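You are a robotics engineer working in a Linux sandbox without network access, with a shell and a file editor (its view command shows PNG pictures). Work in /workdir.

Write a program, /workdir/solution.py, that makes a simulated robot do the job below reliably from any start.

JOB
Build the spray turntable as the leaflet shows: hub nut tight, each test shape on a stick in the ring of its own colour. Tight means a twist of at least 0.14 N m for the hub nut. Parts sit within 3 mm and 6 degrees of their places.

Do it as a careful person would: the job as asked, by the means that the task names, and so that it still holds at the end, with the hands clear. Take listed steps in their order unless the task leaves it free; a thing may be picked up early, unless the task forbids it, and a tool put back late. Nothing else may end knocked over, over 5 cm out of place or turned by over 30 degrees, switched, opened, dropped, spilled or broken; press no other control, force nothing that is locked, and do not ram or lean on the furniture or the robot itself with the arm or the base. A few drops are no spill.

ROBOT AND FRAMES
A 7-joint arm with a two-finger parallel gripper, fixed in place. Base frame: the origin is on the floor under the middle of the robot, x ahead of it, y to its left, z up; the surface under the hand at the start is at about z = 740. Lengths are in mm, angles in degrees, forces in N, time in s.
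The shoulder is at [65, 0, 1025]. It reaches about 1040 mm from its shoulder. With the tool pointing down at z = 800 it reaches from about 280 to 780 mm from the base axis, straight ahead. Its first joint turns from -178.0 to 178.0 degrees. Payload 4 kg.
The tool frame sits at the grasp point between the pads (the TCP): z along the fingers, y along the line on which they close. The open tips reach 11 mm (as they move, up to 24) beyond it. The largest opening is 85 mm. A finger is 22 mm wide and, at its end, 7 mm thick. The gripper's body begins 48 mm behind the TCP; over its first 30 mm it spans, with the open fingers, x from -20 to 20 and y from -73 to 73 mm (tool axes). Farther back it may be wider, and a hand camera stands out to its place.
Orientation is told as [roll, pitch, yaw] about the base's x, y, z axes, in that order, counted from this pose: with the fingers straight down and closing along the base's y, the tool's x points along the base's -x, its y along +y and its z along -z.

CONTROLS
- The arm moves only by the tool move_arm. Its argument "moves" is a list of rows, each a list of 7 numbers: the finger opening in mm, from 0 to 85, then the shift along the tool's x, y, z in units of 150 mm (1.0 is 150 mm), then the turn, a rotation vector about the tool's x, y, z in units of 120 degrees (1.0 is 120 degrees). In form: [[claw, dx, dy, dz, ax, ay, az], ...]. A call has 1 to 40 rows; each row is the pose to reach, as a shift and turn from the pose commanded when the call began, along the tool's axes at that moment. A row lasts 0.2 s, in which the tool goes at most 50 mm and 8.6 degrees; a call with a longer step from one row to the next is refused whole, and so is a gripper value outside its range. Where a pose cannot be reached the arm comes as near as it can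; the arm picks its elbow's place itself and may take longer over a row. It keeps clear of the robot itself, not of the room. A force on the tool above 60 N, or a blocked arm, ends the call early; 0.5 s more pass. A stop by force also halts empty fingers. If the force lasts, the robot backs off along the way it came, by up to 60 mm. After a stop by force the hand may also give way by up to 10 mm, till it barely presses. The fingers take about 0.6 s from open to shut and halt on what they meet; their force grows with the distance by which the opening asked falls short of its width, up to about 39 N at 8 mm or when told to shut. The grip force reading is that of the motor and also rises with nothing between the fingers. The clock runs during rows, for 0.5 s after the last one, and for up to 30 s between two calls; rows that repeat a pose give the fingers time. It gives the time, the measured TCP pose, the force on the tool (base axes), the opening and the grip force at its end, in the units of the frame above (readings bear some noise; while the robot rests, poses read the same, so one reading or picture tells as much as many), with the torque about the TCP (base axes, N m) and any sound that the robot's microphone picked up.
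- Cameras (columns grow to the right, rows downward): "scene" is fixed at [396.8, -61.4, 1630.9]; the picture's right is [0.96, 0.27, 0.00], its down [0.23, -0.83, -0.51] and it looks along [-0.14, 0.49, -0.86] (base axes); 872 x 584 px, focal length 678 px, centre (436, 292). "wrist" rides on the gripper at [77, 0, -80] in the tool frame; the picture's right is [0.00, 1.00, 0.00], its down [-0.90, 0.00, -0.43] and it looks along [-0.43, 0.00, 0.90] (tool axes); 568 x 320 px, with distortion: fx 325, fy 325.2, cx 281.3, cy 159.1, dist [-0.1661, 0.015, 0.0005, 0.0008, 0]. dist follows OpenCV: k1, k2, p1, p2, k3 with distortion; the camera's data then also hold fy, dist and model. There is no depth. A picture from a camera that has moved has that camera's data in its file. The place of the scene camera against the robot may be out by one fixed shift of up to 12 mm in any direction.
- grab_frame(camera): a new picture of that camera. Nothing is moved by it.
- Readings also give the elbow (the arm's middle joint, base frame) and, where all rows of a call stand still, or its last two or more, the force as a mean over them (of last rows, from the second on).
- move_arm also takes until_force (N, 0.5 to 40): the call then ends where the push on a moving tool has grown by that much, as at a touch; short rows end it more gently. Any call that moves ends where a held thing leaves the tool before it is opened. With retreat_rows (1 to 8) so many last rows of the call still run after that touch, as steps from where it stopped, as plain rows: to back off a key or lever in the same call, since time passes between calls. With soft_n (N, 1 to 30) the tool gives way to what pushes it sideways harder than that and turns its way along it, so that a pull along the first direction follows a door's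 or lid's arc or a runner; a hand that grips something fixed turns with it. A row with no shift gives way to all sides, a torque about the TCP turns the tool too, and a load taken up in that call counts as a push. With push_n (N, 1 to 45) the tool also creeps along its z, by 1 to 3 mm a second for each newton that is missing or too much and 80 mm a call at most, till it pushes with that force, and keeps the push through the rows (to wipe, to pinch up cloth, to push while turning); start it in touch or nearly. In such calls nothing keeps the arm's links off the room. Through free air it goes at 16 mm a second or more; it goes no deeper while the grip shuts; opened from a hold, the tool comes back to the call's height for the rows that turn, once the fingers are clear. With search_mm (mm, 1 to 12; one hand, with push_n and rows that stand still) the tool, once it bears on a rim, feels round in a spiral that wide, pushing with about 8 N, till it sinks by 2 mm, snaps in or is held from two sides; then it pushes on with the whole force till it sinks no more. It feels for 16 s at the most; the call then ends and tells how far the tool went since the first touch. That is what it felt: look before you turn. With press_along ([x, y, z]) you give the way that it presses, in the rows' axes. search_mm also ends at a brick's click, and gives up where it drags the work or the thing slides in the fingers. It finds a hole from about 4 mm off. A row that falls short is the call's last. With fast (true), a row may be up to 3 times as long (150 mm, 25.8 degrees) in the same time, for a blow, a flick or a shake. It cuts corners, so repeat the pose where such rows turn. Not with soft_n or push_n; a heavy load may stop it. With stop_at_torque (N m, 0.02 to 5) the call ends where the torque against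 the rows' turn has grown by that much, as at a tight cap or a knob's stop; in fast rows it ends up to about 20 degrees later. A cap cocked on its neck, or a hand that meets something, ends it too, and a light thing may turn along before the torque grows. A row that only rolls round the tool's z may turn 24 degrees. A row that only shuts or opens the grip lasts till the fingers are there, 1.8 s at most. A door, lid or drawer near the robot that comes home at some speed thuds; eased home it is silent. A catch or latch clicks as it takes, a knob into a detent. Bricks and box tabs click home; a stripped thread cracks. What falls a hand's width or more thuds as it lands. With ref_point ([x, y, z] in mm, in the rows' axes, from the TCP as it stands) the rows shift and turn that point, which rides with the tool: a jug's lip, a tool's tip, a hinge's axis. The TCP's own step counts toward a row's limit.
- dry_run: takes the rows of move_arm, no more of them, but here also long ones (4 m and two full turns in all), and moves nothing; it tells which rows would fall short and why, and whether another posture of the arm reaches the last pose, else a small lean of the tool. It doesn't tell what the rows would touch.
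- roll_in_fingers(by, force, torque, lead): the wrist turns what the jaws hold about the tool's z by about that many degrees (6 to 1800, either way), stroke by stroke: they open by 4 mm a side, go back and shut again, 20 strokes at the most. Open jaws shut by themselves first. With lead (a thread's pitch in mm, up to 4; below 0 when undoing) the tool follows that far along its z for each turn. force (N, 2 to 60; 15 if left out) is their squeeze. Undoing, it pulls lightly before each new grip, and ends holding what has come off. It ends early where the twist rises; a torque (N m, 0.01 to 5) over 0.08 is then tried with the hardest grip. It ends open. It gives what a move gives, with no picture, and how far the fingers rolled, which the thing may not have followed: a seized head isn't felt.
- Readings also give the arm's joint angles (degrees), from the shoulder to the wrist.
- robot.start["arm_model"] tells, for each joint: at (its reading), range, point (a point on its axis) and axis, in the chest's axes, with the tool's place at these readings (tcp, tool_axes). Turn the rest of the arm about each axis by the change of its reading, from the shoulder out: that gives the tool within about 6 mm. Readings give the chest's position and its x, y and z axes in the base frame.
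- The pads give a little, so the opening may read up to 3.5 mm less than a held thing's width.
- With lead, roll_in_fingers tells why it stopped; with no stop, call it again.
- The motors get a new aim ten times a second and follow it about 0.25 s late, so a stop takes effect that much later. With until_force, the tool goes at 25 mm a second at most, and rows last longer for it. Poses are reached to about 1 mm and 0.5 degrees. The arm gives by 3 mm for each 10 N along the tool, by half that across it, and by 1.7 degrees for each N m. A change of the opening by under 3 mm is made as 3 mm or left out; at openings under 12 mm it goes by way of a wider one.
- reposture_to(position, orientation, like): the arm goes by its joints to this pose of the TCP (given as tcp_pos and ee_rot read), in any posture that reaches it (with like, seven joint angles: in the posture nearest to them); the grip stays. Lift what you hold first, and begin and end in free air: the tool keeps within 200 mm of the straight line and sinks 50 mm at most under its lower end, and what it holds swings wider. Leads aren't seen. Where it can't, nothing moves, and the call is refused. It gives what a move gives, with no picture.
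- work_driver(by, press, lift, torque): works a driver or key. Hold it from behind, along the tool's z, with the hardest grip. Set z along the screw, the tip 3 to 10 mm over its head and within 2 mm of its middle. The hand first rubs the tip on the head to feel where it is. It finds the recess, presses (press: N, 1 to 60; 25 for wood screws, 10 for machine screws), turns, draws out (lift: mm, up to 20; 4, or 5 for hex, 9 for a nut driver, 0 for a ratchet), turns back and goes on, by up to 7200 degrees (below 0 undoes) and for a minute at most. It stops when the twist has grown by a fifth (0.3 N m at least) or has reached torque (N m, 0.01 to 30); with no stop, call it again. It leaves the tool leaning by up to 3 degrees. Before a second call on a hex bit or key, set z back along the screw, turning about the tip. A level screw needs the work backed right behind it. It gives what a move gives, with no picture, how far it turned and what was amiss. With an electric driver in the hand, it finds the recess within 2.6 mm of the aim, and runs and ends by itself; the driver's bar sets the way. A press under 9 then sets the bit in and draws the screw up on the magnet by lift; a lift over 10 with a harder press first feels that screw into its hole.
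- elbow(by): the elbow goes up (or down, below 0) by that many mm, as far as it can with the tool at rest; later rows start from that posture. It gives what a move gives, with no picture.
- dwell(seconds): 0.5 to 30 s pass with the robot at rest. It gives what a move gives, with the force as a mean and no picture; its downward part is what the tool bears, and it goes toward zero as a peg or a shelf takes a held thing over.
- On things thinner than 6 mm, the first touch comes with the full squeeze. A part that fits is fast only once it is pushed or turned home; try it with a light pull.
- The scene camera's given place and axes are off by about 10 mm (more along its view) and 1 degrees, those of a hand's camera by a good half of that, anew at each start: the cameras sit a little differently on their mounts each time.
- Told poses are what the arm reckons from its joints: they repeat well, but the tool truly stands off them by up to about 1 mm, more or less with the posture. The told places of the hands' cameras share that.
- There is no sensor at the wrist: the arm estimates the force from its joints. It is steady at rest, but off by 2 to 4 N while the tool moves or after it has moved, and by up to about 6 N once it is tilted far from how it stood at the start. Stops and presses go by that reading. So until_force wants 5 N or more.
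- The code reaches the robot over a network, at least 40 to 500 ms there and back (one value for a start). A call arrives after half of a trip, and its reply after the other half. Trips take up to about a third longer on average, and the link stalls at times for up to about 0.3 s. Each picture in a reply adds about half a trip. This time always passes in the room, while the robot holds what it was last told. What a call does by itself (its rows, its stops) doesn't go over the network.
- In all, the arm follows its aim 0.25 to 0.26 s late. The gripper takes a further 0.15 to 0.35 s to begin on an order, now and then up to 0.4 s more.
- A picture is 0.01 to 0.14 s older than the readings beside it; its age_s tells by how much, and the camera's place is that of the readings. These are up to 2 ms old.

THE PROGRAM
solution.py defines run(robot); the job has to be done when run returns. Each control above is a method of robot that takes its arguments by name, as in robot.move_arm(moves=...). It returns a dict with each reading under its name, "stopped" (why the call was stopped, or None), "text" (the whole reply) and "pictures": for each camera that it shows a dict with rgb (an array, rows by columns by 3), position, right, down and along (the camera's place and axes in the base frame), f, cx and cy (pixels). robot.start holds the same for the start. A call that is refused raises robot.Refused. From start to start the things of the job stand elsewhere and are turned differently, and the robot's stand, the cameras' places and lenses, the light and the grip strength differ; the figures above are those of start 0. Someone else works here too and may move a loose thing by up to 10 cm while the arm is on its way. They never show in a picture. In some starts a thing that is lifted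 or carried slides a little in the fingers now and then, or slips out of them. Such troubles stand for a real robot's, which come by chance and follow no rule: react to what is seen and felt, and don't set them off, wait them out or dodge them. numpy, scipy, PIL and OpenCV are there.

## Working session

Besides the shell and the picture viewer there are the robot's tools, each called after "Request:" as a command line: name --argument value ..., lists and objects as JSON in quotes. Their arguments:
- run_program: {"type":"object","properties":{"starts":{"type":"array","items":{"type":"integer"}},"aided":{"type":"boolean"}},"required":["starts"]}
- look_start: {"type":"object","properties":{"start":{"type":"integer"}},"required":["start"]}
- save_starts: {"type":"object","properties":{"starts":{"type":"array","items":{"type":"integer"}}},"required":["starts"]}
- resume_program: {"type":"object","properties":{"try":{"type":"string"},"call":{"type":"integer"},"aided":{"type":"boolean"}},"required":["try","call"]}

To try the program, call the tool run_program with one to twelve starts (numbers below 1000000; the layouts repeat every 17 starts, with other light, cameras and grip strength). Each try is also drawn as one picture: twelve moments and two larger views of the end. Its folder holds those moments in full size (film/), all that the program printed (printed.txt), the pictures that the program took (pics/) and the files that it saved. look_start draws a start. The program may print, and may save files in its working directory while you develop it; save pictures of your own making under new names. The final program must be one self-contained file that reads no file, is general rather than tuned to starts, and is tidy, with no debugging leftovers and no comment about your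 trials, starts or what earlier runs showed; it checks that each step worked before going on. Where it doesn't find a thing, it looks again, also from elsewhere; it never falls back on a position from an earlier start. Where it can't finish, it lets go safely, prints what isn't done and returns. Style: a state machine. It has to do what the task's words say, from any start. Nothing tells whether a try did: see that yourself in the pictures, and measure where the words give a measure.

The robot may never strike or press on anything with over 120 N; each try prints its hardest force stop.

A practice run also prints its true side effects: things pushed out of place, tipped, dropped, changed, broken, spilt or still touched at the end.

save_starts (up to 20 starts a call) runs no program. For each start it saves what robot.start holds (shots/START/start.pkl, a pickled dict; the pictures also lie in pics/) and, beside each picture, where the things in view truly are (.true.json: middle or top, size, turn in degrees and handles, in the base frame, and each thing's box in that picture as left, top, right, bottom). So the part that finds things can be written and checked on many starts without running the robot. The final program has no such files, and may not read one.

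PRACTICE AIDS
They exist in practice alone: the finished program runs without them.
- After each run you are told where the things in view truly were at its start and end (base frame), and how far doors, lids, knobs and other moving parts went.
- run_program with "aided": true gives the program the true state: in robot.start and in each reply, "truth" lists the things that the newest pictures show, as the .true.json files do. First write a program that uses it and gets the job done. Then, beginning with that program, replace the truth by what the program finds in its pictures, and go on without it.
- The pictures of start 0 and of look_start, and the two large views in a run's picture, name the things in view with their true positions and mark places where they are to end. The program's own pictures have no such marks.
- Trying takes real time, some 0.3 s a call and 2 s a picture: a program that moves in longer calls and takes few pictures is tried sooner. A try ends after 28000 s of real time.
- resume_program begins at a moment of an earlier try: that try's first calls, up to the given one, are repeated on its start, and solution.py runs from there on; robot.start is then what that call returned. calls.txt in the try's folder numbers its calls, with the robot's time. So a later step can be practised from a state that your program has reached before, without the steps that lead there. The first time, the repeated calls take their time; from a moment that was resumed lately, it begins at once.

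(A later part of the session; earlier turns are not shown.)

Request:
run_program --starts '[102,103,104,105,106,107,108,109,110,111]'

```text
start 102: the program ran to its end; ended at 1527 s after 538 calls; force stops 0; side effects: none; picture: runs/050_start102/film.png
truly, at the start (base frame, mm): thrust bearing middle [72.0, 580.0, 752.0], turned 160.0 degrees; platter middle [20.0, 799.0, 764.0], turned -157.0 degrees; washer middle [-39.0, 576.0, 755.0], turned -45.0 degrees; holding stick middle [407.0, 425.0, 785.0], turned -45.0 degrees; test shape middle [521.0, 214.0, 763.0], turned -15.0 degrees; holding stick middle [446.0, 386.0, 785.0], turned -45.0 degrees; test shape middle [410.0, 225.0, 763.0], turned 50.0 degrees; holding stick middle [485.0, 347.0, 785.0], turned -45.0 degrees; test shape middle [438.0, 175.0, 763.0], turned -139.0 degrees; holding stick middle [524.0, 308.0, 785.0], turned -45.0 degrees; test shape middle [453.0, 467.0, 763.0], turned -67.0 degrees; hub nut middle [117.0, 655.0, 754.0], turned -51.0 degrees; turntable foot middle [218.0, 501.0, 786.0], turned -45.0 degrees; turntable board middle [211.0, 494.0, 750.0], turned -45.0 degrees
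truly, at the end (base frame, mm): platter middle [218.0, 501.0, 793.0], turned -47.0 degrees; washer middle [218.0, 501.0, 814.0], turned 172.0 degrees; holding stick middle [279.0, 498.0, 820.0], turned -17.0 degrees; test shape middle [153.0, 504.0, 860.0], turned -92.0 degrees; holding stick middle [220.0, 563.0, 817.0], turned -19.0 degrees; test shape middle [212.0, 439.0, 862.0], turned -2.0 degrees; holding stick middle [155.0, 504.0, 815.0], turned -3.0 degrees; test shape middle [277.0, 499.0, 864.0], turned 88.0 degrees; holding stick middle [214.0, 439.0, 817.0], turned -2.0 degrees; test shape middle [217.0, 563.0, 862.0], turned 178.0 degrees; hub nut middle [218.0, 501.0, 824.0], turned -66.0 degrees; turntable board middle [211.0, 494.0, 750.0], turned -45.0 degrees; turntable leaflet middle [534.0, 659.0, 873.0], turned -38.0 degrees
The turntable is built: the nut took 0.26 N m, the shapes sit within 1.3 mm and 1.9 degrees.

start 103: the program ran to its end; ended at 1656 s after 527 calls; force stops 0; side effects: none; picture: runs/050_start103/film.png
truly, at the start (base frame, mm): thrust bearing middle [2.0, 483.0, 752.0], turned 165.0 degrees; platter middle [4.0, 763.0, 764.0], turned -35.0 degrees; washer middle [-110.0, 647.0, 755.0], turned -45.0 degrees; holding stick middle [336.0, 495.0, 785.0], turned -45.0 degrees; test shape middle [404.0, 583.0, 757.0], turned -31.0 degrees; holding stick middle [375.0, 456.0, 785.0], turned -45.0 degrees; test shape middle [493.0, 297.0, 759.0], turned 165.0 degrees; holding stick middle [414.0, 418.0, 785.0], turned -45.0 degrees; test shape middle [298.0, 389.0, 763.0], turned 136.0 degrees; holding stick middle [453.0, 379.0, 785.0], turned -45.0 degrees; test shape middle [186.0,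 416.0, 763.0], turned -109.0 degrees; hub nut middle [-28.0, 584.0, 754.0], turned -151.0 degrees; turntable foot middle [147.0, 571.0, 786.0], turned -45.0 degrees; turntable board middle [140.0, 564.0, 750.0], turned -45.0 degrees
truly, at the end (base frame, mm): platter middle [147.0, 571.0, 793.0], turned -47.0 degrees; holding stick middle [208.0, 570.0, 820.0], turned -31.0 degrees; test shape middle [82.0, 573.0, 860.0], turned -91.0 degrees; holding stick middle [148.0, 633.0, 817.0], turned -19.0 degrees; test shape middle [142.0, 510.0, 862.0], turned -1.0 degrees; holding stick middle [84.0, 573.0, 815.0], turned 0.0 degrees; test shape middle [206.0, 570.0, 864.0], turned 89.0 degrees; holding stick middle [144.0, 509.0, 817.0], turned -12.0 degrees; test shape middle [146.0, 633.0, 862.0], turned 179.0 degrees; hub nut middle [147.0, 571.0, 824.0], turned -180.0 degrees; turntable foot middle [147.0, 571.0, 786.0], turned -45.0 degrees; turntable board middle [140.0, 564.0, 750.0], turned -45.0 degrees; turntable leaflet middle [284.0, 890.0, 873.0], turned -49.0 degrees
The turntable is built: the nut took 0.26 N m, the shapes sit within 0.9 mm and 0.9 degrees.

start 104: the program ran to its end; ended at 1396 s after 447 calls; force stops 0; side effects: none; picture: runs/050_start104/film.png
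truly, at the start (base frame, mm): thrust bearing middle [491.0, 676.0, 752.0], turned -160.0 degrees; platter middle [702.0, 638.0, 764.0], turned -164.0 degrees; washer middle [480.0, 535.0, 755.0], turned -90.0 degrees; holding stick middle [688.0, 112.0, 785.0], turned -90.0 degrees; test shape middle [773.0, 32.0, 763.0], turned 60.0 degrees; holding stick middle [688.0, 57.0, 785.0], turned -90.0 degrees; test shape middle [540.0, 11.0, 763.0], turned 115.0 degrees; holding stick middle [688.0, 2.0, 785.0], turned -90.0 degrees; test shape middle [490.0, -91.0, 763.0], turned -46.0 degrees; holding stick middle [688.0, -53.0, 785.0], turned -90.0 degrees; test shape middle [632.0, -119.0, 763.0], turned -11.0 degrees; hub nut middle [419.0, 311.0, 754.0], turned -109.0 degrees; turntable foot middle [608.0, 300.0, 786.0], turned -90.0 degrees; turntable board middle [598.0, 300.0, 750.0], turned -90.0 degrees
truly, at the end (base frame, mm): platter middle [608.0, 300.0, 793.0], turned -93.0 degrees; washer middle [609.0, 300.0, 814.0], turned 80.0 degrees; holding stick middle [649.0, 255.0, 820.0], turned -84.0 degrees; test shape middle [565.0, 348.0, 860.0], turned -138.0 degrees; holding stick middle [654.0, 342.0, 817.0], turned -65.0 degrees; test shape middle [560.0, 261.0, 862.0], turned -48.0 degrees; holding stick middle [566.0, 347.0, 815.0], turned -64.0 degrees; test shape middle [648.0, 256.0, 864.0], turned 42.0 degrees; holding stick middle [561.0, 260.0, 818.0], turned -59.0 degrees; test shape middle [652.0, 344.0, 862.0], turned 132.0 degrees; hub nut middle [608.0, 300.0, 824.0], turned -145.0 degrees; turntable foot middle [608.0, 300.0, 786.0], turned -90.0 degrees; turntable board middle [598.0, 300.0, 750.0], turned -90.0 degrees; turntable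 leaflet middle [949.0, 299.0, 873.0], turned -90.0 degrees
truly, parts that move: brown carton right bottom flap turns from 90 (shut) to 0 (open) degrees: -0 at the start, -0 to -0 on the way, -0 at the end; brown carton right wall turns from 90 (shut) to 0 (open) degrees: 2 at the start, 2 to 2 on the way, 2 at the end; brown carton back wall turns from 90 (shut) to 0 (open) degrees: 178 at the start, 178 to 178 on the way, 178 at the end
The turntable is built: the nut took 0.26 N m, the shapes sit within 1.1 mm and 2.1 degrees.

start 105: the program ran to its end; ended at 1564 s after 530 calls; force stops 0; side effects: none; picture: runs/050_start105/film.png
truly, at the start (base frame, mm): thrust bearing middle [177.0, 499.0, 752.0], turned -136.0 degrees; platter middle [225.0, 690.0, 764.0], turned -137.0 degrees; washer middle [67.0, 612.0, 755.0], turned -45.0 degrees; holding stick middle [513.0, 460.0, 785.0], turned -45.0 degrees; test shape middle [427.0, 305.0, 763.0], turned -121.0 degrees; holding stick middle [552.0, 421.0, 785.0], turned -45.0 degrees; test shape middle [590.0, 195.0, 757.0], turned -16.0 degrees; holding stick middle [591.0, 382.0, 785.0], turned -45.0 degrees; test shape middle [612.0, 457.0, 763.0], turned -57.0 degrees; holding stick middle [630.0, 343.0, 785.0], turned -45.0 degrees; test shape middle [334.0, 359.0, 763.0], turned -117.0 degrees; hub nut middle [60.0, 774.0, 754.0], turned -84.0 degrees; turntable foot middle [324.0, 536.0, 786.0], turned -45.0 degrees; turntable board middle [317.0, 529.0, 750.0], turned -45.0 degrees
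truly, at the end (base frame, mm): platter middle [324.0, 536.0, 793.0], turned -48.0 degrees; washer middle [324.0, 536.0, 814.0], turned 109.0 degrees; holding stick middle [385.0, 532.0, 820.0], turned -34.0 degrees; test shape middle [259.0, 540.0, 860.0], turned -93.0 degrees; holding stick middle [327.0, 598.0, 817.0], turned -22.0 degrees; test shape middle [316.0, 475.0, 862.0], turned -3.0 degrees; holding stick middle [261.0, 540.0, 815.0], turned -2.0 degrees; test shape middle [383.0, 533.0, 864.0], turned 87.0 degrees; holding stick middle [318.0, 474.0, 818.0], turned -13.0 degrees; test shape middle [325.0, 598.0, 862.0], turned 177.0 degrees; hub nut middle [324.0, 536.0, 824.0], turned -116.0 degrees; turntable foot middle [324.0, 536.0, 786.0], turned -45.0 degrees; turntable board middle [317.0, 529.0, 750.0], turned -45.0 degrees
truly, parts that move: brown carton right wall turns from 90 (shut) to 0 (open) degrees: 2 at the start, 2 to 2 on the way, 2 at the end; brown carton right bottom flap turns from 90 (shut) to 0 (open) degrees: -0 at the start, -0 to -0 on the way, -0 at the end
The turntable is built: the nut took 0.26 N m, the shapes sit within 2.0 mm and 1.6 degrees.

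start 106: the program ran to its end; ended at 1805 s after 583 calls; force stops 0; side effects: none; picture: runs/050_start106/film.png
truly, at the start (base frame, mm): thrust bearing middle [470.0, 644.0, 752.0], turned 109.0 degrees; platter middle [665.0, 723.0, 764.0], turned 88.0 degrees; washer middle [480.0, 585.0, 755.0], turned -90.0 degrees; holding stick middle [688.0, 163.0, 785.0], turned -90.0 degrees; test shape middle [627.0, -23.0, 763.0], turned 38.0 degrees; holding stick middle [688.0, 108.0, 785.0], turned -90.0 degrees; test shape middle [588.0, 81.0, 763.0], turned -174.0 degrees; holding stick middle [688.0, 53.0, 785.0], turned -90.0 degrees; test shape middle [629.0, 174.0, 763.0], turned -64.0 degrees; holding stick middle [688.0, -2.0, 785.0], turned -90.0 degrees; test shape middle [766.0, 78.0, 763.0], turned 26.0 degrees; hub nut middle [552.0, 485.0, 754.0], turned -110.0 degrees; turntable foot middle [608.0, 350.0, 786.0], turned -90.0 degrees; turntable board middle [598.0, 350.0, 750.0], turned -90.0 degrees
truly, at the end (base frame, mm): platter middle [608.0, 350.0, 793.0], turned -82.0 degrees; washer middle [609.0, 350.0, 814.0], turned 142.0 degrees; holding stick middle [656.0, 314.0, 820.0], turned -64.0 degrees; test shape middle [556.0, 390.0, 859.0], turned -127.0 degrees; holding stick middle [645.0, 400.0, 818.0], turned -55.0 degrees; test shape middle [568.0, 303.0, 862.0], turned -37.0 degrees; holding stick middle [558.0, 389.0, 815.0], turned -48.0 degrees; test shape middle [654.0, 315.0, 864.0], turned 53.0 degrees; holding stick middle [569.0, 302.0, 817.0], turned -50.0 degrees; test shape middle [643.0, 401.0, 862.0], turned 143.0 degrees; hub nut middle [608.0, 351.0, 824.0], turned -128.0 degrees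; turntable board middle [598.0, 350.0, 750.0], turned -90.0 degrees; turntable leaflet middle [952.0, 262.0, 873.0], turned -95.0 degrees
truly, parts that move: brown carton right top flap turns from 90 (shut) to 0 (open) degrees: -0 at the start, -0 to -0 on the way, -0 at the end
thrust bearing: it could not be lifted
The turntable is built: the nut took 0.26 N m, the shapes sit within 1.0 mm and 2.4 degrees.

start 107: the program ran to its end; ended at 1435 s after 497 calls; force stops 0; side effects: none; picture: runs/050_start107/film.png
truly, at the start (base frame, mm): thrust bearing middle [121.0, 579.0, 752.0], turned 0.0 degrees; platter middle [39.0, 776.0, 764.0], turned 137.0 degrees; washer middle [-4.0, 612.0, 755.0], turned -45.0 degrees; holding stick middle [442.0, 460.0, 785.0], turned -45.0 degrees; test shape middle [513.0, 178.0, 757.0], turned 127.0 degrees; holding stick middle [481.0, 421.0, 785.0], turned -45.0 degrees; test shape middle [476.0, 332.0, 763.0], turned -13.0 degrees; holding stick middle [520.0, 382.0, 785.0], turned -45.0 degrees; test shape middle [286.0, 404.0, 763.0], turned -123.0 degrees; holding stick middle [559.0, 343.0, 785.0], turned -45.0 degrees; test shape middle [361.0, 343.0, 763.0], turned 101.0 degrees; hub nut middle [-148.0, 694.0, 754.0], turned 156.0 degrees; ink middle [660.0, 243.0, 777.0], turned -45.0 degrees; thinner middle [713.0, 197.0, 777.0], turned -45.0 degrees; folded white t-shirt middle [716.0, -5.0, 771.0], turned -44.0 degrees; fixative middle [734.0, 267.0, 777.0], turned -45.0 degrees
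truly, at the end (base frame, mm): platter middle [253.0, 536.0, 793.0], turned -47.0 degrees; washer middle [253.0, 536.0, 814.0], turned 143.0 degrees; holding stick middle [314.0, 534.0, 820.0], turned -17.0 degrees; test shape middle [189.0, 538.0, 860.0], turned -92.0 degrees; holding stick middle [254.0, 598.0, 817.0], turned -18.0 degrees; test shape middle [248.0, 474.0, 862.0], turned -1.0 degrees; holding stick middle [190.0, 538.0, 815.0], turned -17.0 degrees; test shape middle [312.0, 534.0, 864.0], turned 88.0 degrees; holding stick middle [250.0, 474.0, 818.0], turned -7.0 degrees; test shape middle [252.0, 599.0, 862.0], turned 178.0 degrees; hub nut middle [253.0, 536.0, 824.0], turned -171.0 degrees; turntable board middle [246.0, 529.0, 750.0], turned -45.0 degrees; turntable leaflet middle [521.0, 768.0, 873.0], turned -47.0 degrees
truly, parts that move: brown carton right top flap turns from 90 (shut) to 0 (open) degrees: -0 at the start, -0 to -0 on the way, -0 at the end; brown carton right bottom flap turns from 90 (shut) to 0 (open) degrees: -0 at the start, -0 to -0 on the way, -0 at the end; brown carton right wall turns from 90 (shut) to 0 (open) degrees: 2 at the start, 2 to 2 on the way, 2 at the end
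The turntable is built: the nut took 0.26 N m, the shapes sit within 1.1 mm and 1.7 degrees.

start 108: the program ran to its end; ended at 1777 s after 527 calls; force stops 0; side effects: none; picture: runs/050_start108/film.png
truly, at the start (base frame, mm): thrust bearing middle [219.0, 524.0, 752.0], turned -57.0 degrees; platter middle [193.0, 876.0, 764.0], turned 57.0 degrees; washer middle [103.0, 647.0, 755.0], turned -45.0 degrees; holding stick middle [548.0, 495.0, 785.0], turned -45.0 degrees; test shape middle [614.0, 245.0, 763.0], turned 87.0 degrees; holding stick middle [587.0, 456.0, 785.0], turned -45.0 degrees; test shape middle [595.0, 369.0, 763.0], turned 18.0 degrees; holding stick middle [626.0, 418.0, 785.0], turned -45.0 degrees; test shape middle [773.0, 345.0, 757.0], turned -149.0 degrees; holding stick middle [665.0, 379.0, 785.0], turned -45.0 degrees; test shape middle [492.0, 485.0, 763.0], turned 133.0 degrees; hub nut middle [177.0, 657.0, 754.0], turned 5.0 degrees
truly, at the end (base frame, mm): platter middle [359.0, 571.0, 793.0], turned -47.0 degrees; holding stick middle [420.0, 569.0, 820.0], turned -30.0 degrees; test shape middle [295.0, 574.0, 860.0], turned -92.0 degrees; holding stick middle [360.0, 633.0, 817.0], turned -33.0 degrees; test shape middle [354.0, 510.0, 862.0], turned -2.0 degrees; holding stick middle [296.0, 574.0, 815.0], turned -1.0 degrees; test shape middle [418.0, 570.0, 864.0], turned 88.0 degrees; holding stick middle [356.0, 509.0, 818.0], turned -13.0 degrees; test shape middle [358.0, 633.0, 862.0], turned 178.0 degrees; hub nut middle [359.0, 571.0, 824.0], turned -8.0 degrees; turntable foot middle [359.0, 571.0, 786.0], turned -45.0 degrees; turntable board middle [352.0, 564.0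, 750.0], turned -45.0 degrees; turntable leaflet middle [640.0, 756.0, 873.0], turned -41.0 degrees
truly, parts that move: brown carton right bottom flap turns from 90 (shut) to 0 (open) degrees: -0 at the start, -0 to -0 on the way, -0 at the end
The turntable is built: the nut took 0.26 N m, the shapes sit within 1.3 mm and 2.6 degrees.

start 109: the program ran to its end; ended at 1452 s after 511 calls; force stops 0; side effects: none; picture: runs/050_start109/film.png
truly, at the start (base frame, mm): thrust bearing middle [155.0, 504.0, 752.0], turned 150.0 degrees; platter middle [89.0, 829.0, 764.0], turned 50.0 degrees; washer middle [32.0, 647.0, 755.0], turned -45.0 degrees; holding stick middle [478.0, 495.0, 785.0], turned -45.0 degrees; test shape middle [544.0, 337.0, 763.0], turned -137.0 degrees; holding stick middle [517.0, 456.0, 785.0], turned -45.0 degrees; test shape middle [444.0, 372.0, 763.0], turned 127.0 degrees; holding stick middle [555.0, 418.0, 785.0], turned -45.0 degrees; test shape middle [354.0, 470.0, 763.0], turned 50.0 degrees; holding stick middle [594.0, 379.0, 785.0], turned -45.0 degrees; test shape middle [477.0, 219.0, 763.0], turned -62.0 degrees; hub nut middle [-42.0, 656.0, 754.0], turned -166.0 degrees; ink middle [695.0, 278.0, 777.0], turned -45.0 degrees; thinner middle [748.0, 232.0, 777.0], turned -45.0 degrees; fixative middle [769.0, 303.0, 777.0], turned -45.0 degrees; turntable board middle [281.0, 564.0, 750.0], turned -45.0 degrees
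truly, at the end (base frame, mm): platter middle [289.0, 571.0, 793.0], turned -46.0 degrees; washer middle [289.0, 571.0, 814.0], turned -142.0 degrees; holding stick middle [350.0, 571.0, 820.0], turned -12.0 degrees; test shape middle [224.0, 572.0, 860.0], turned -91.0 degrees; holding stick middle [289.0, 633.0, 817.0], turned -16.0 degrees; test shape middle [285.0, 509.0, 862.0], turned -1.0 degrees; holding stick middle [226.0, 572.0, 815.0], turned -13.0 degrees; test shape middle [347.0, 570.0, 864.0], turned 88.0 degrees; holding stick middle [287.0, 509.0, 817.0], turned 0.0 degrees; test shape middle [287.0, 633.0, 862.0], turned 180.0 degrees; hub nut middle [289.0, 571.0, 824.0], turned 173.0 degrees; turntable foot middle [289.0, 571.0, 786.0], turned -45.0 degrees; turntable board middle [282.0, 564.0, 750.0], turned -45.0 degrees
The turntable is built: the nut took 0.26 N m, the shapes sit within 1.4 mm and 4.7 degrees.

start 110: the program ran to its end; ended at 1471 s after 536 calls; force stops 0; side effects: none; picture: runs/050_start110/film.png
truly, at the start (base frame, mm): thrust bearing middle [37.0, 518.0, 752.0], turned 144.0 degrees; platter middle [-11.0, 790.0, 764.0], turned -20.0 degrees; holding stick middle [336.0, 495.0, 785.0], turned -45.0 degrees; test shape middle [296.0, 363.0, 763.0], turned 142.0 degrees; holding stick middle [375.0, 456.0, 785.0], turned -45.0 degrees; test shape middle [402.0, 345.0, 763.0], turned 59.0 degrees; holding stick middle [414.0, 418.0, 785.0], turned -45.0 degrees; test shape middle [553.0, 382.0, 763.0], turned -73.0 degrees; holding stick middle [453.0, 379.0, 785.0], turned -45.0 degrees; test shape middle [451.0, 255.0, 757.0], turned 167.0 degrees; turntable foot middle [147.0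, 571.0, 786.0], turned -45.0 degrees; turntable board middle [140.0, 564.0, 750.0], turned -45.0 degrees; turntable leaflet middle [412.0, 713.0, 873.0], turned -46.0 degrees
truly, at the end (base frame, mm): platter middle [147.0, 571.0, 793.0], turned -46.0 degrees; washer middle [147.0, 572.0, 814.0], turned 179.0 degrees; holding stick middle [208.0, 571.0, 820.0], turned -33.0 degrees; test shape middle [82.0, 572.0, 860.0], turned -91.0 degrees; holding stick middle [147.0, 633.0, 817.0], turned -14.0 degrees; test shape middle [142.0, 509.0, 862.0], turned -1.0 degrees; holding stick middle [84.0, 572.0, 815.0], turned 0.0 degrees; test shape middle [206.0, 571.0, 864.0], turned 89.0 degrees; holding stick middle [145.0, 509.0, 817.0], turned -18.0 degrees; test shape middle [145.0, 634.0, 862.0], turned 179.0 degrees; hub nut middle [147.0, 571.0, 824.0], turned 44.0 degrees; turntable foot middle [147.0, 571.0, 786.0], turned -45.0 degrees; turntable board middle [140.0, 564.0, 750.0], turned -45.0 degrees; turntable leaflet middle [412.0, 713.0, 873.0], turned -46.0 degrees
The turntable is built: the nut took 0.26 N m, the shapes sit within 2.2 mm and 3.6 degrees.

start 111: the program ran to its end; ended at 1581 s after 529 calls; force stops 0; side effects: none; picture: runs/050_start111/film.png
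truly, at the start (base frame, mm): thrust bearing middle [255.0, 366.0, 752.0], turned 149.0 degrees; platter middle [144.0, 712.0, 764.0], turned 138.0 degrees; washer middle [32.0, 576.0, 755.0], turned -45.0 degrees; holding stick middle [478.0, 425.0, 785.0], turned -45.0 degrees; test shape middle [634.0, 364.0, 763.0], turned -52.0 degrees; holding stick middle [517.0, 386.0, 785.0], turned -45.0 degrees; test shape middle [453.0, 489.0, 763.0], turned 29.0 degrees; holding stick middle [555.0, 347.0, 785.0], turned -45.0 degrees; test shape middle [402.0, 389.0, 763.0], turned -28.0 degrees; holding stick middle [594.0, 308.0, 785.0], turned -45.0 degrees; test shape middle [580.0, 110.0, 754.0], turned -169.0 degrees; hub nut middle [-100.0, 640.0, 754.0], turned 158.0 degrees; ink middle [695.0, 207.0, 777.0], turned -45.0 degrees; thinner middle [748.0, 161.0, 777.0], turned -45.0 degrees; fixative middle [769.0, 232.0, 777.0], turned -45.0 degrees; folded white t-shirt middle [751.0, -40.0, 771.0], turned -44.0 degrees
truly, at the end (base frame, mm): platter middle [289.0, 501.0, 793.0], turned -49.0 degrees; washer middle [288.0, 500.0, 814.0], turned -163.0 degrees; holding stick middle [350.0, 497.0, 820.0], turned -19.0 degrees; test shape middle [224.0, 505.0, 859.0], turned -94.0 degrees; holding stick middle [291.0, 563.0, 817.0], turned -14.0 degrees; test shape middle [282.0, 439.0, 862.0], turned -3.0 degrees; holding stick middle [225.0, 505.0, 815.0], turned -4.0 degrees; test shape middle [348.0, 497.0, 864.0], turned 86.0 degrees; holding stick middle [284.0, 439.0, 818.0], turned -14.0 degrees; test shape middle [289.0, 563.0, 862.0], turned 177.0 degrees; hub nut middle [289.0, 500.0, 824.0], turned 106.0 degrees; turntable foot middle [289.0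, 500.0, 786.0], turned -45.0 degrees; turntable board middle [281.0, 494.0, 750.0], turned -45.0 degrees; turntable leaflet middle [575.0, 677.0, 873.0], turned -47.0 degrees
truly, parts that move: brown carton right bottom flap turns from 90 (shut) to 0 (open) degrees: -0 at the start, -0 to -0 on the way, -0 at the end; brown carton right wall turns from 90 (shut) to 0 (open) degrees: 2 at the start, 2 to 2 on the way, 2 at the end
The turntable is built: the nut took 0.26 N m, the shapes sit within 0.7 mm and 0.9 degrees.
```

View /workdir/runs/050_start109/film.png

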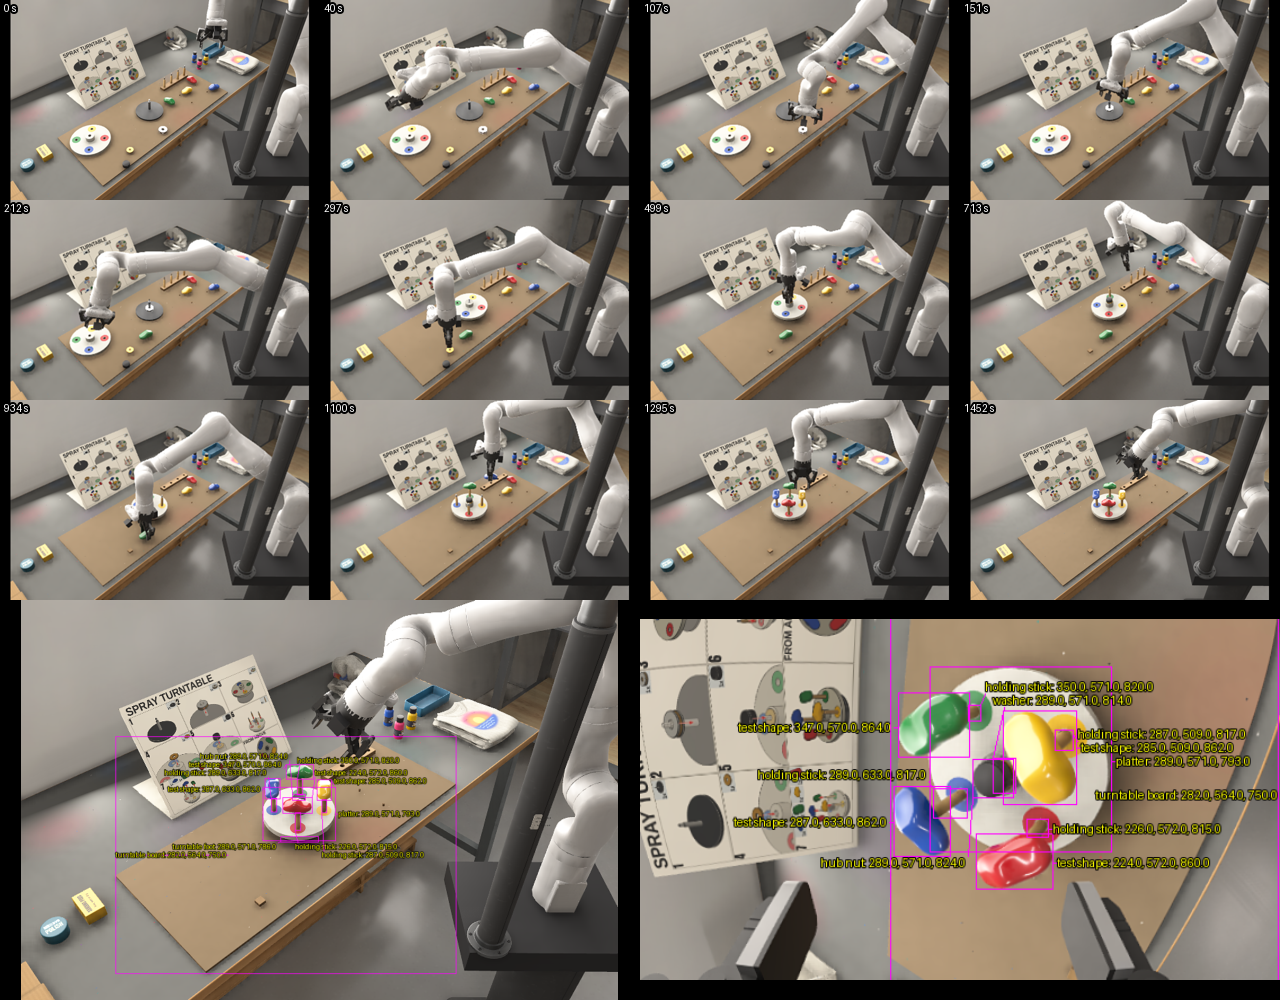

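```bash
cd /workdir && ls runs/050_start109 runs/050_start109/film; ls runs/050_start109/pics | tail -8; tail -5 runs/050_start109/calls.txt
```

```text
runs/050_start109:
calls.txt
film
film.png
pics
printed.txt
solution.py

runs/050_start109/film:
00_0s.png
01_40s.png
02_107s.png
03_151s.png
04_212s.png
05_297s.png
06_499s.png
07_713s.png
08_934s.png
09_1100s.png
10_1295s.png
11_1452s.png
555_wrist.json
555_wrist.png
559_wrist.json
559_wrist.png
561_wrist.json
561_wrist.png
565_wrist.json
565_wrist.png
507 1442.4 s move_arm
508 1445.6 s move_arm
509 1445.7 s grab_frame
510 1450.5 s move_arm
511 1452.1 s move_arm
```

```bash
cd /workdir; md5sum solution.py; wc -l solution.py; ls runs | tail -12; ls runs/050_start106 runs/050_start106/film; cat runs/050_start106/printed.txt; head -60 runs/050_start106/calls.txt
```

```text
cf5e720d0cc555229e415b968d7be278  solution.py
1812 solution.py
049_start61
049_start64
050_start102
050_start103
050_start104
050_start105
050_start106
050_start107
050_start108
050_start109
050_start110
050_start111
runs/050_start106:
calls.txt
film
film.png
pics
printed.txt
solution.py

runs/050_start106/film:
00_0s.png
01_33s.png
02_112s.png
03_160s.png
04_265s.png
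05_386s.png
06_632s.png
07_887s.png
08_1162s.png
09_1364s.png
10_1602s.png
11_1805s.png
thrust bearing: it could not be lifted
The turntable is built: the nut took 0.26 N m, the shapes sit within 1.0 mm and 2.4 degrees.
1 0.2 s grab_frame
2 6.5 s move_arm
3 9.3 s move_arm
4 9.7 s grab_frame
5 11.7 s elbow
6 15.3 s move_arm
7 15.7 s grab_frame
8 20.5 s move_arm
9 20.8 s grab_frame
10 25.6 s move_arm
11 26.0 s grab_frame
12 33.4 s move_arm
13 35.7 s move_arm
14 36.0 s grab_frame
15 38.2 s elbow
16 42.9 s move_arm
17 43.2 s grab_frame
18 48.8 s move_arm
19 49.1 s grab_frame
20 52.9 s move_arm
21 53.2 s grab_frame
22 57.0 s move_arm
23 57.4 s grab_frame
24 61.2 s move_arm
25 61.5 s grab_frame
26 64.8 s move_arm
27 65.1 s grab_frame
28 69.1 s move_arm
29 69.4 s grab_frame
30 73.2 s move_arm
31 73.5 s grab_frame
32 77.4 s move_arm
33 77.7 s grab_frame
34 112.1 s move_arm
35 112.4 s grab_frame
36 119.3 s move_arm
37 119.7 s grab_frame
38 121.9 s elbow
39 125.8 s move_arm
40 126.1 s grab_frame
41 128.8 s move_arm
42 132.3 s move_arm
43 132.6 s grab_frame
44 135.6 s move_arm
45 137.9 s move_arm
46 139.6 s move_arm
47 141.8 s move_arm
48 143.1 s move_arm
49 145.5 s move_arm
50 150.8 s move_arm
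51 151.1 s grab_frame
52 155.3 s move_arm
53 155.7 s grab_frame
54 159.6 s move_arm
55 159.9 s grab_frame
56 163.8 s move_arm
57 164.1 s grab_frame
58 167.3 s move_arm
59 167.6 s grab_frame
60 171.6 s move_arm
```

```bash
cd /workdir; python3 - <<'E'
from PIL import Image, ImageDraw
import glob
ims=[]
for s in range(102,112):
    im=Image.open(f'runs/050_start{s}/film.png'); ims.append((s,im))
print(ims[0][1].size)
for f in sorted(glob.glob('runs/050_start102/film/*.png'))[-1:]:
    print(f, Image.open(f).size)
E
grep -n "could not be lifted" -B25 -A10 solution.py
```

```text
(1280, 1000)
runs/050_start102/film/11_1527s.png (640, 400)
1588-    def hover(self, tool, opening):
1589-        self.arm.grip(opening)
1590-        require(self.go([backed(tool)]) is not None, "there is no way to it")
1591-
1592-    def close_on(self, tool, grip):
1593-        require(self.arm.feel(tool, force=12) < 2, "the fingers met something")
1594-        width = self.arm.grip(grip.width - 12)
1595-        require(-4.5 < width - grip.width < 2, "the fingers did not get hold of it")
1596-
1597-    def pick(self):
1598-        """Hovers, sees that the part is still there, grips it and lifts it."""
1599-        part, grip, arm = self.part, self.plan.grip, self.arm
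1600-        self.hover(part.pose @ inv(self.plan.held), grip.width + PLAY)
1601-        if not self.measure(part, self.views + [self.snap()], freedom=(2, 2, 2, 3, 3, 3)):
1602-            return self.search
1603-        self.settle_pose(part)
1604-        part.moved = True
1605-        self.close_on(part.pose @ inv(self.plan.held), grip)
1606-        self.load, self.held, self.held_width = part, self.centred(inv(arm.tool) @ part.pose), arm.width
1607-        if self.seating and self.on_carrier(part) and not part.kind.round:
1608-            return self.straighten
1609-        if self.seating and part is self.nut and self.is_at(part, shift(4 * Z) @ self.seat(part), 6, 6):
1610-            return self.tighten
1611-        free = shift(self.escape(part)) @ arm.aim
1612-        lifted = shift((13 + part.kind.entry if self.on_carrier(part) else 25) * Z) @ free
1613:        require(arm.follow(between(arm.aim, free, 8) + between(free, lifted, 12)), "it could not be lifted")
1614-        return self.carry
1615-
1616-    def centred(self, held):
1617-        """The pose in the hand once the pads have squared and centred the part."""
1618-        across = self.plan.held[1, :3]
1619-        hold = put(held, self.plan.grip.hold)
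1620-        return shift(hold * (1, 0, 1)) @ swing(held[:3, :3] @ across, Y) @ shift(-hold) @ held
1621-
1622-    def carry(self):
1623-        """Takes the part to just above its goal, and sees that it is still held and that its carrier has not been moved."""
```

View /workdir/runs/050_start106/film.png

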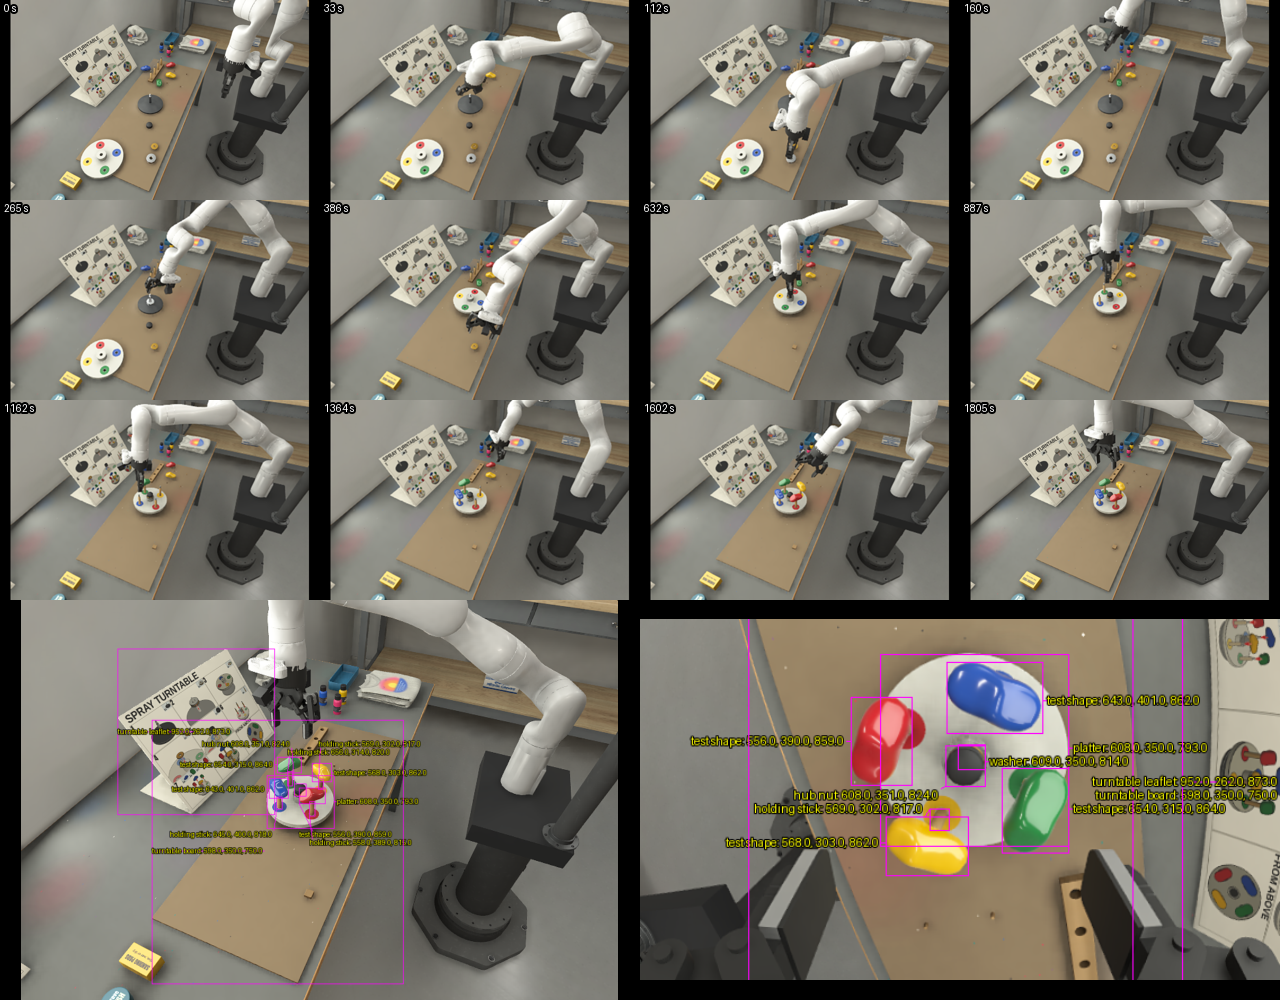

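```bash
cd /workdir; python3 - <<'E'
from PIL import Image, ImageDraw
import glob
S=[102,103,104,105,107,108,110,111]
W=Image.new('RGB',(1280,4*365))
for i,s in enumerate(S):
    im=Image.open(f'runs/050_start{s}/film.png').crop((640,617,1280,982))
    ImageDraw.Draw(im).text((5,5),str(s),fill=(255,255,255))
    W.paste(im,((i%2)*640,(i//2)*365))
W.save('/tmp/ends050.png')
E
sed -n 40,75p runs/050_start106/calls.txt; ls runs/050_start106/pics | sed -n 30,70p
```

```text
40 126.1 s grab_frame
41 128.8 s move_arm
42 132.3 s move_arm
43 132.6 s grab_frame
44 135.6 s move_arm
45 137.9 s move_arm
46 139.6 s move_arm
47 141.8 s move_arm
48 143.1 s move_arm
49 145.5 s move_arm
50 150.8 s move_arm
51 151.1 s grab_frame
52 155.3 s move_arm
53 155.7 s grab_frame
54 159.6 s move_arm
55 159.9 s grab_frame
56 163.8 s move_arm
57 164.1 s grab_frame
58 167.3 s move_arm
59 167.6 s grab_frame
60 171.6 s move_arm
61 172.0 s grab_frame
62 175.8 s move_arm
63 176.2 s grab_frame
64 180.0 s move_arm
65 180.3 s grab_frame
66 209.6 s move_arm
67 209.9 s grab_frame
68 216.8 s move_arm
69 217.1 s grab_frame
70 221.2 s move_arm
71 221.6 s grab_frame
72 224.3 s move_arm
73 226.9 s move_arm
74 227.3 s grab_frame
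75 230.4 s move_arm
038_wrist.png
041_wrist.json
041_wrist.png
043_wrist.json
043_wrist.png
046_wrist.json
046_wrist.png
049_wrist.json
049_wrist.png
053_wrist.json
053_wrist.png
056_wrist.json
056_wrist.png
067_wrist.json
067_wrist.png
069_wrist.json
069_wrist.png
072_wrist.json
072_wrist.png
074_wrist.json
074_wrist.png
076_wrist.json
076_wrist.png
079_wrist.json
079_wrist.png
081_wrist.json
081_wrist.png
083_wrist.json
083_wrist.png
086_wrist.json
086_wrist.png
088_wrist.json
088_wrist.png
091_wrist.json
091_wrist.png
094_wrist.json
094_wrist.png
100_wrist.json
100_wrist.png
110_wrist.json
110_wrist.png
```

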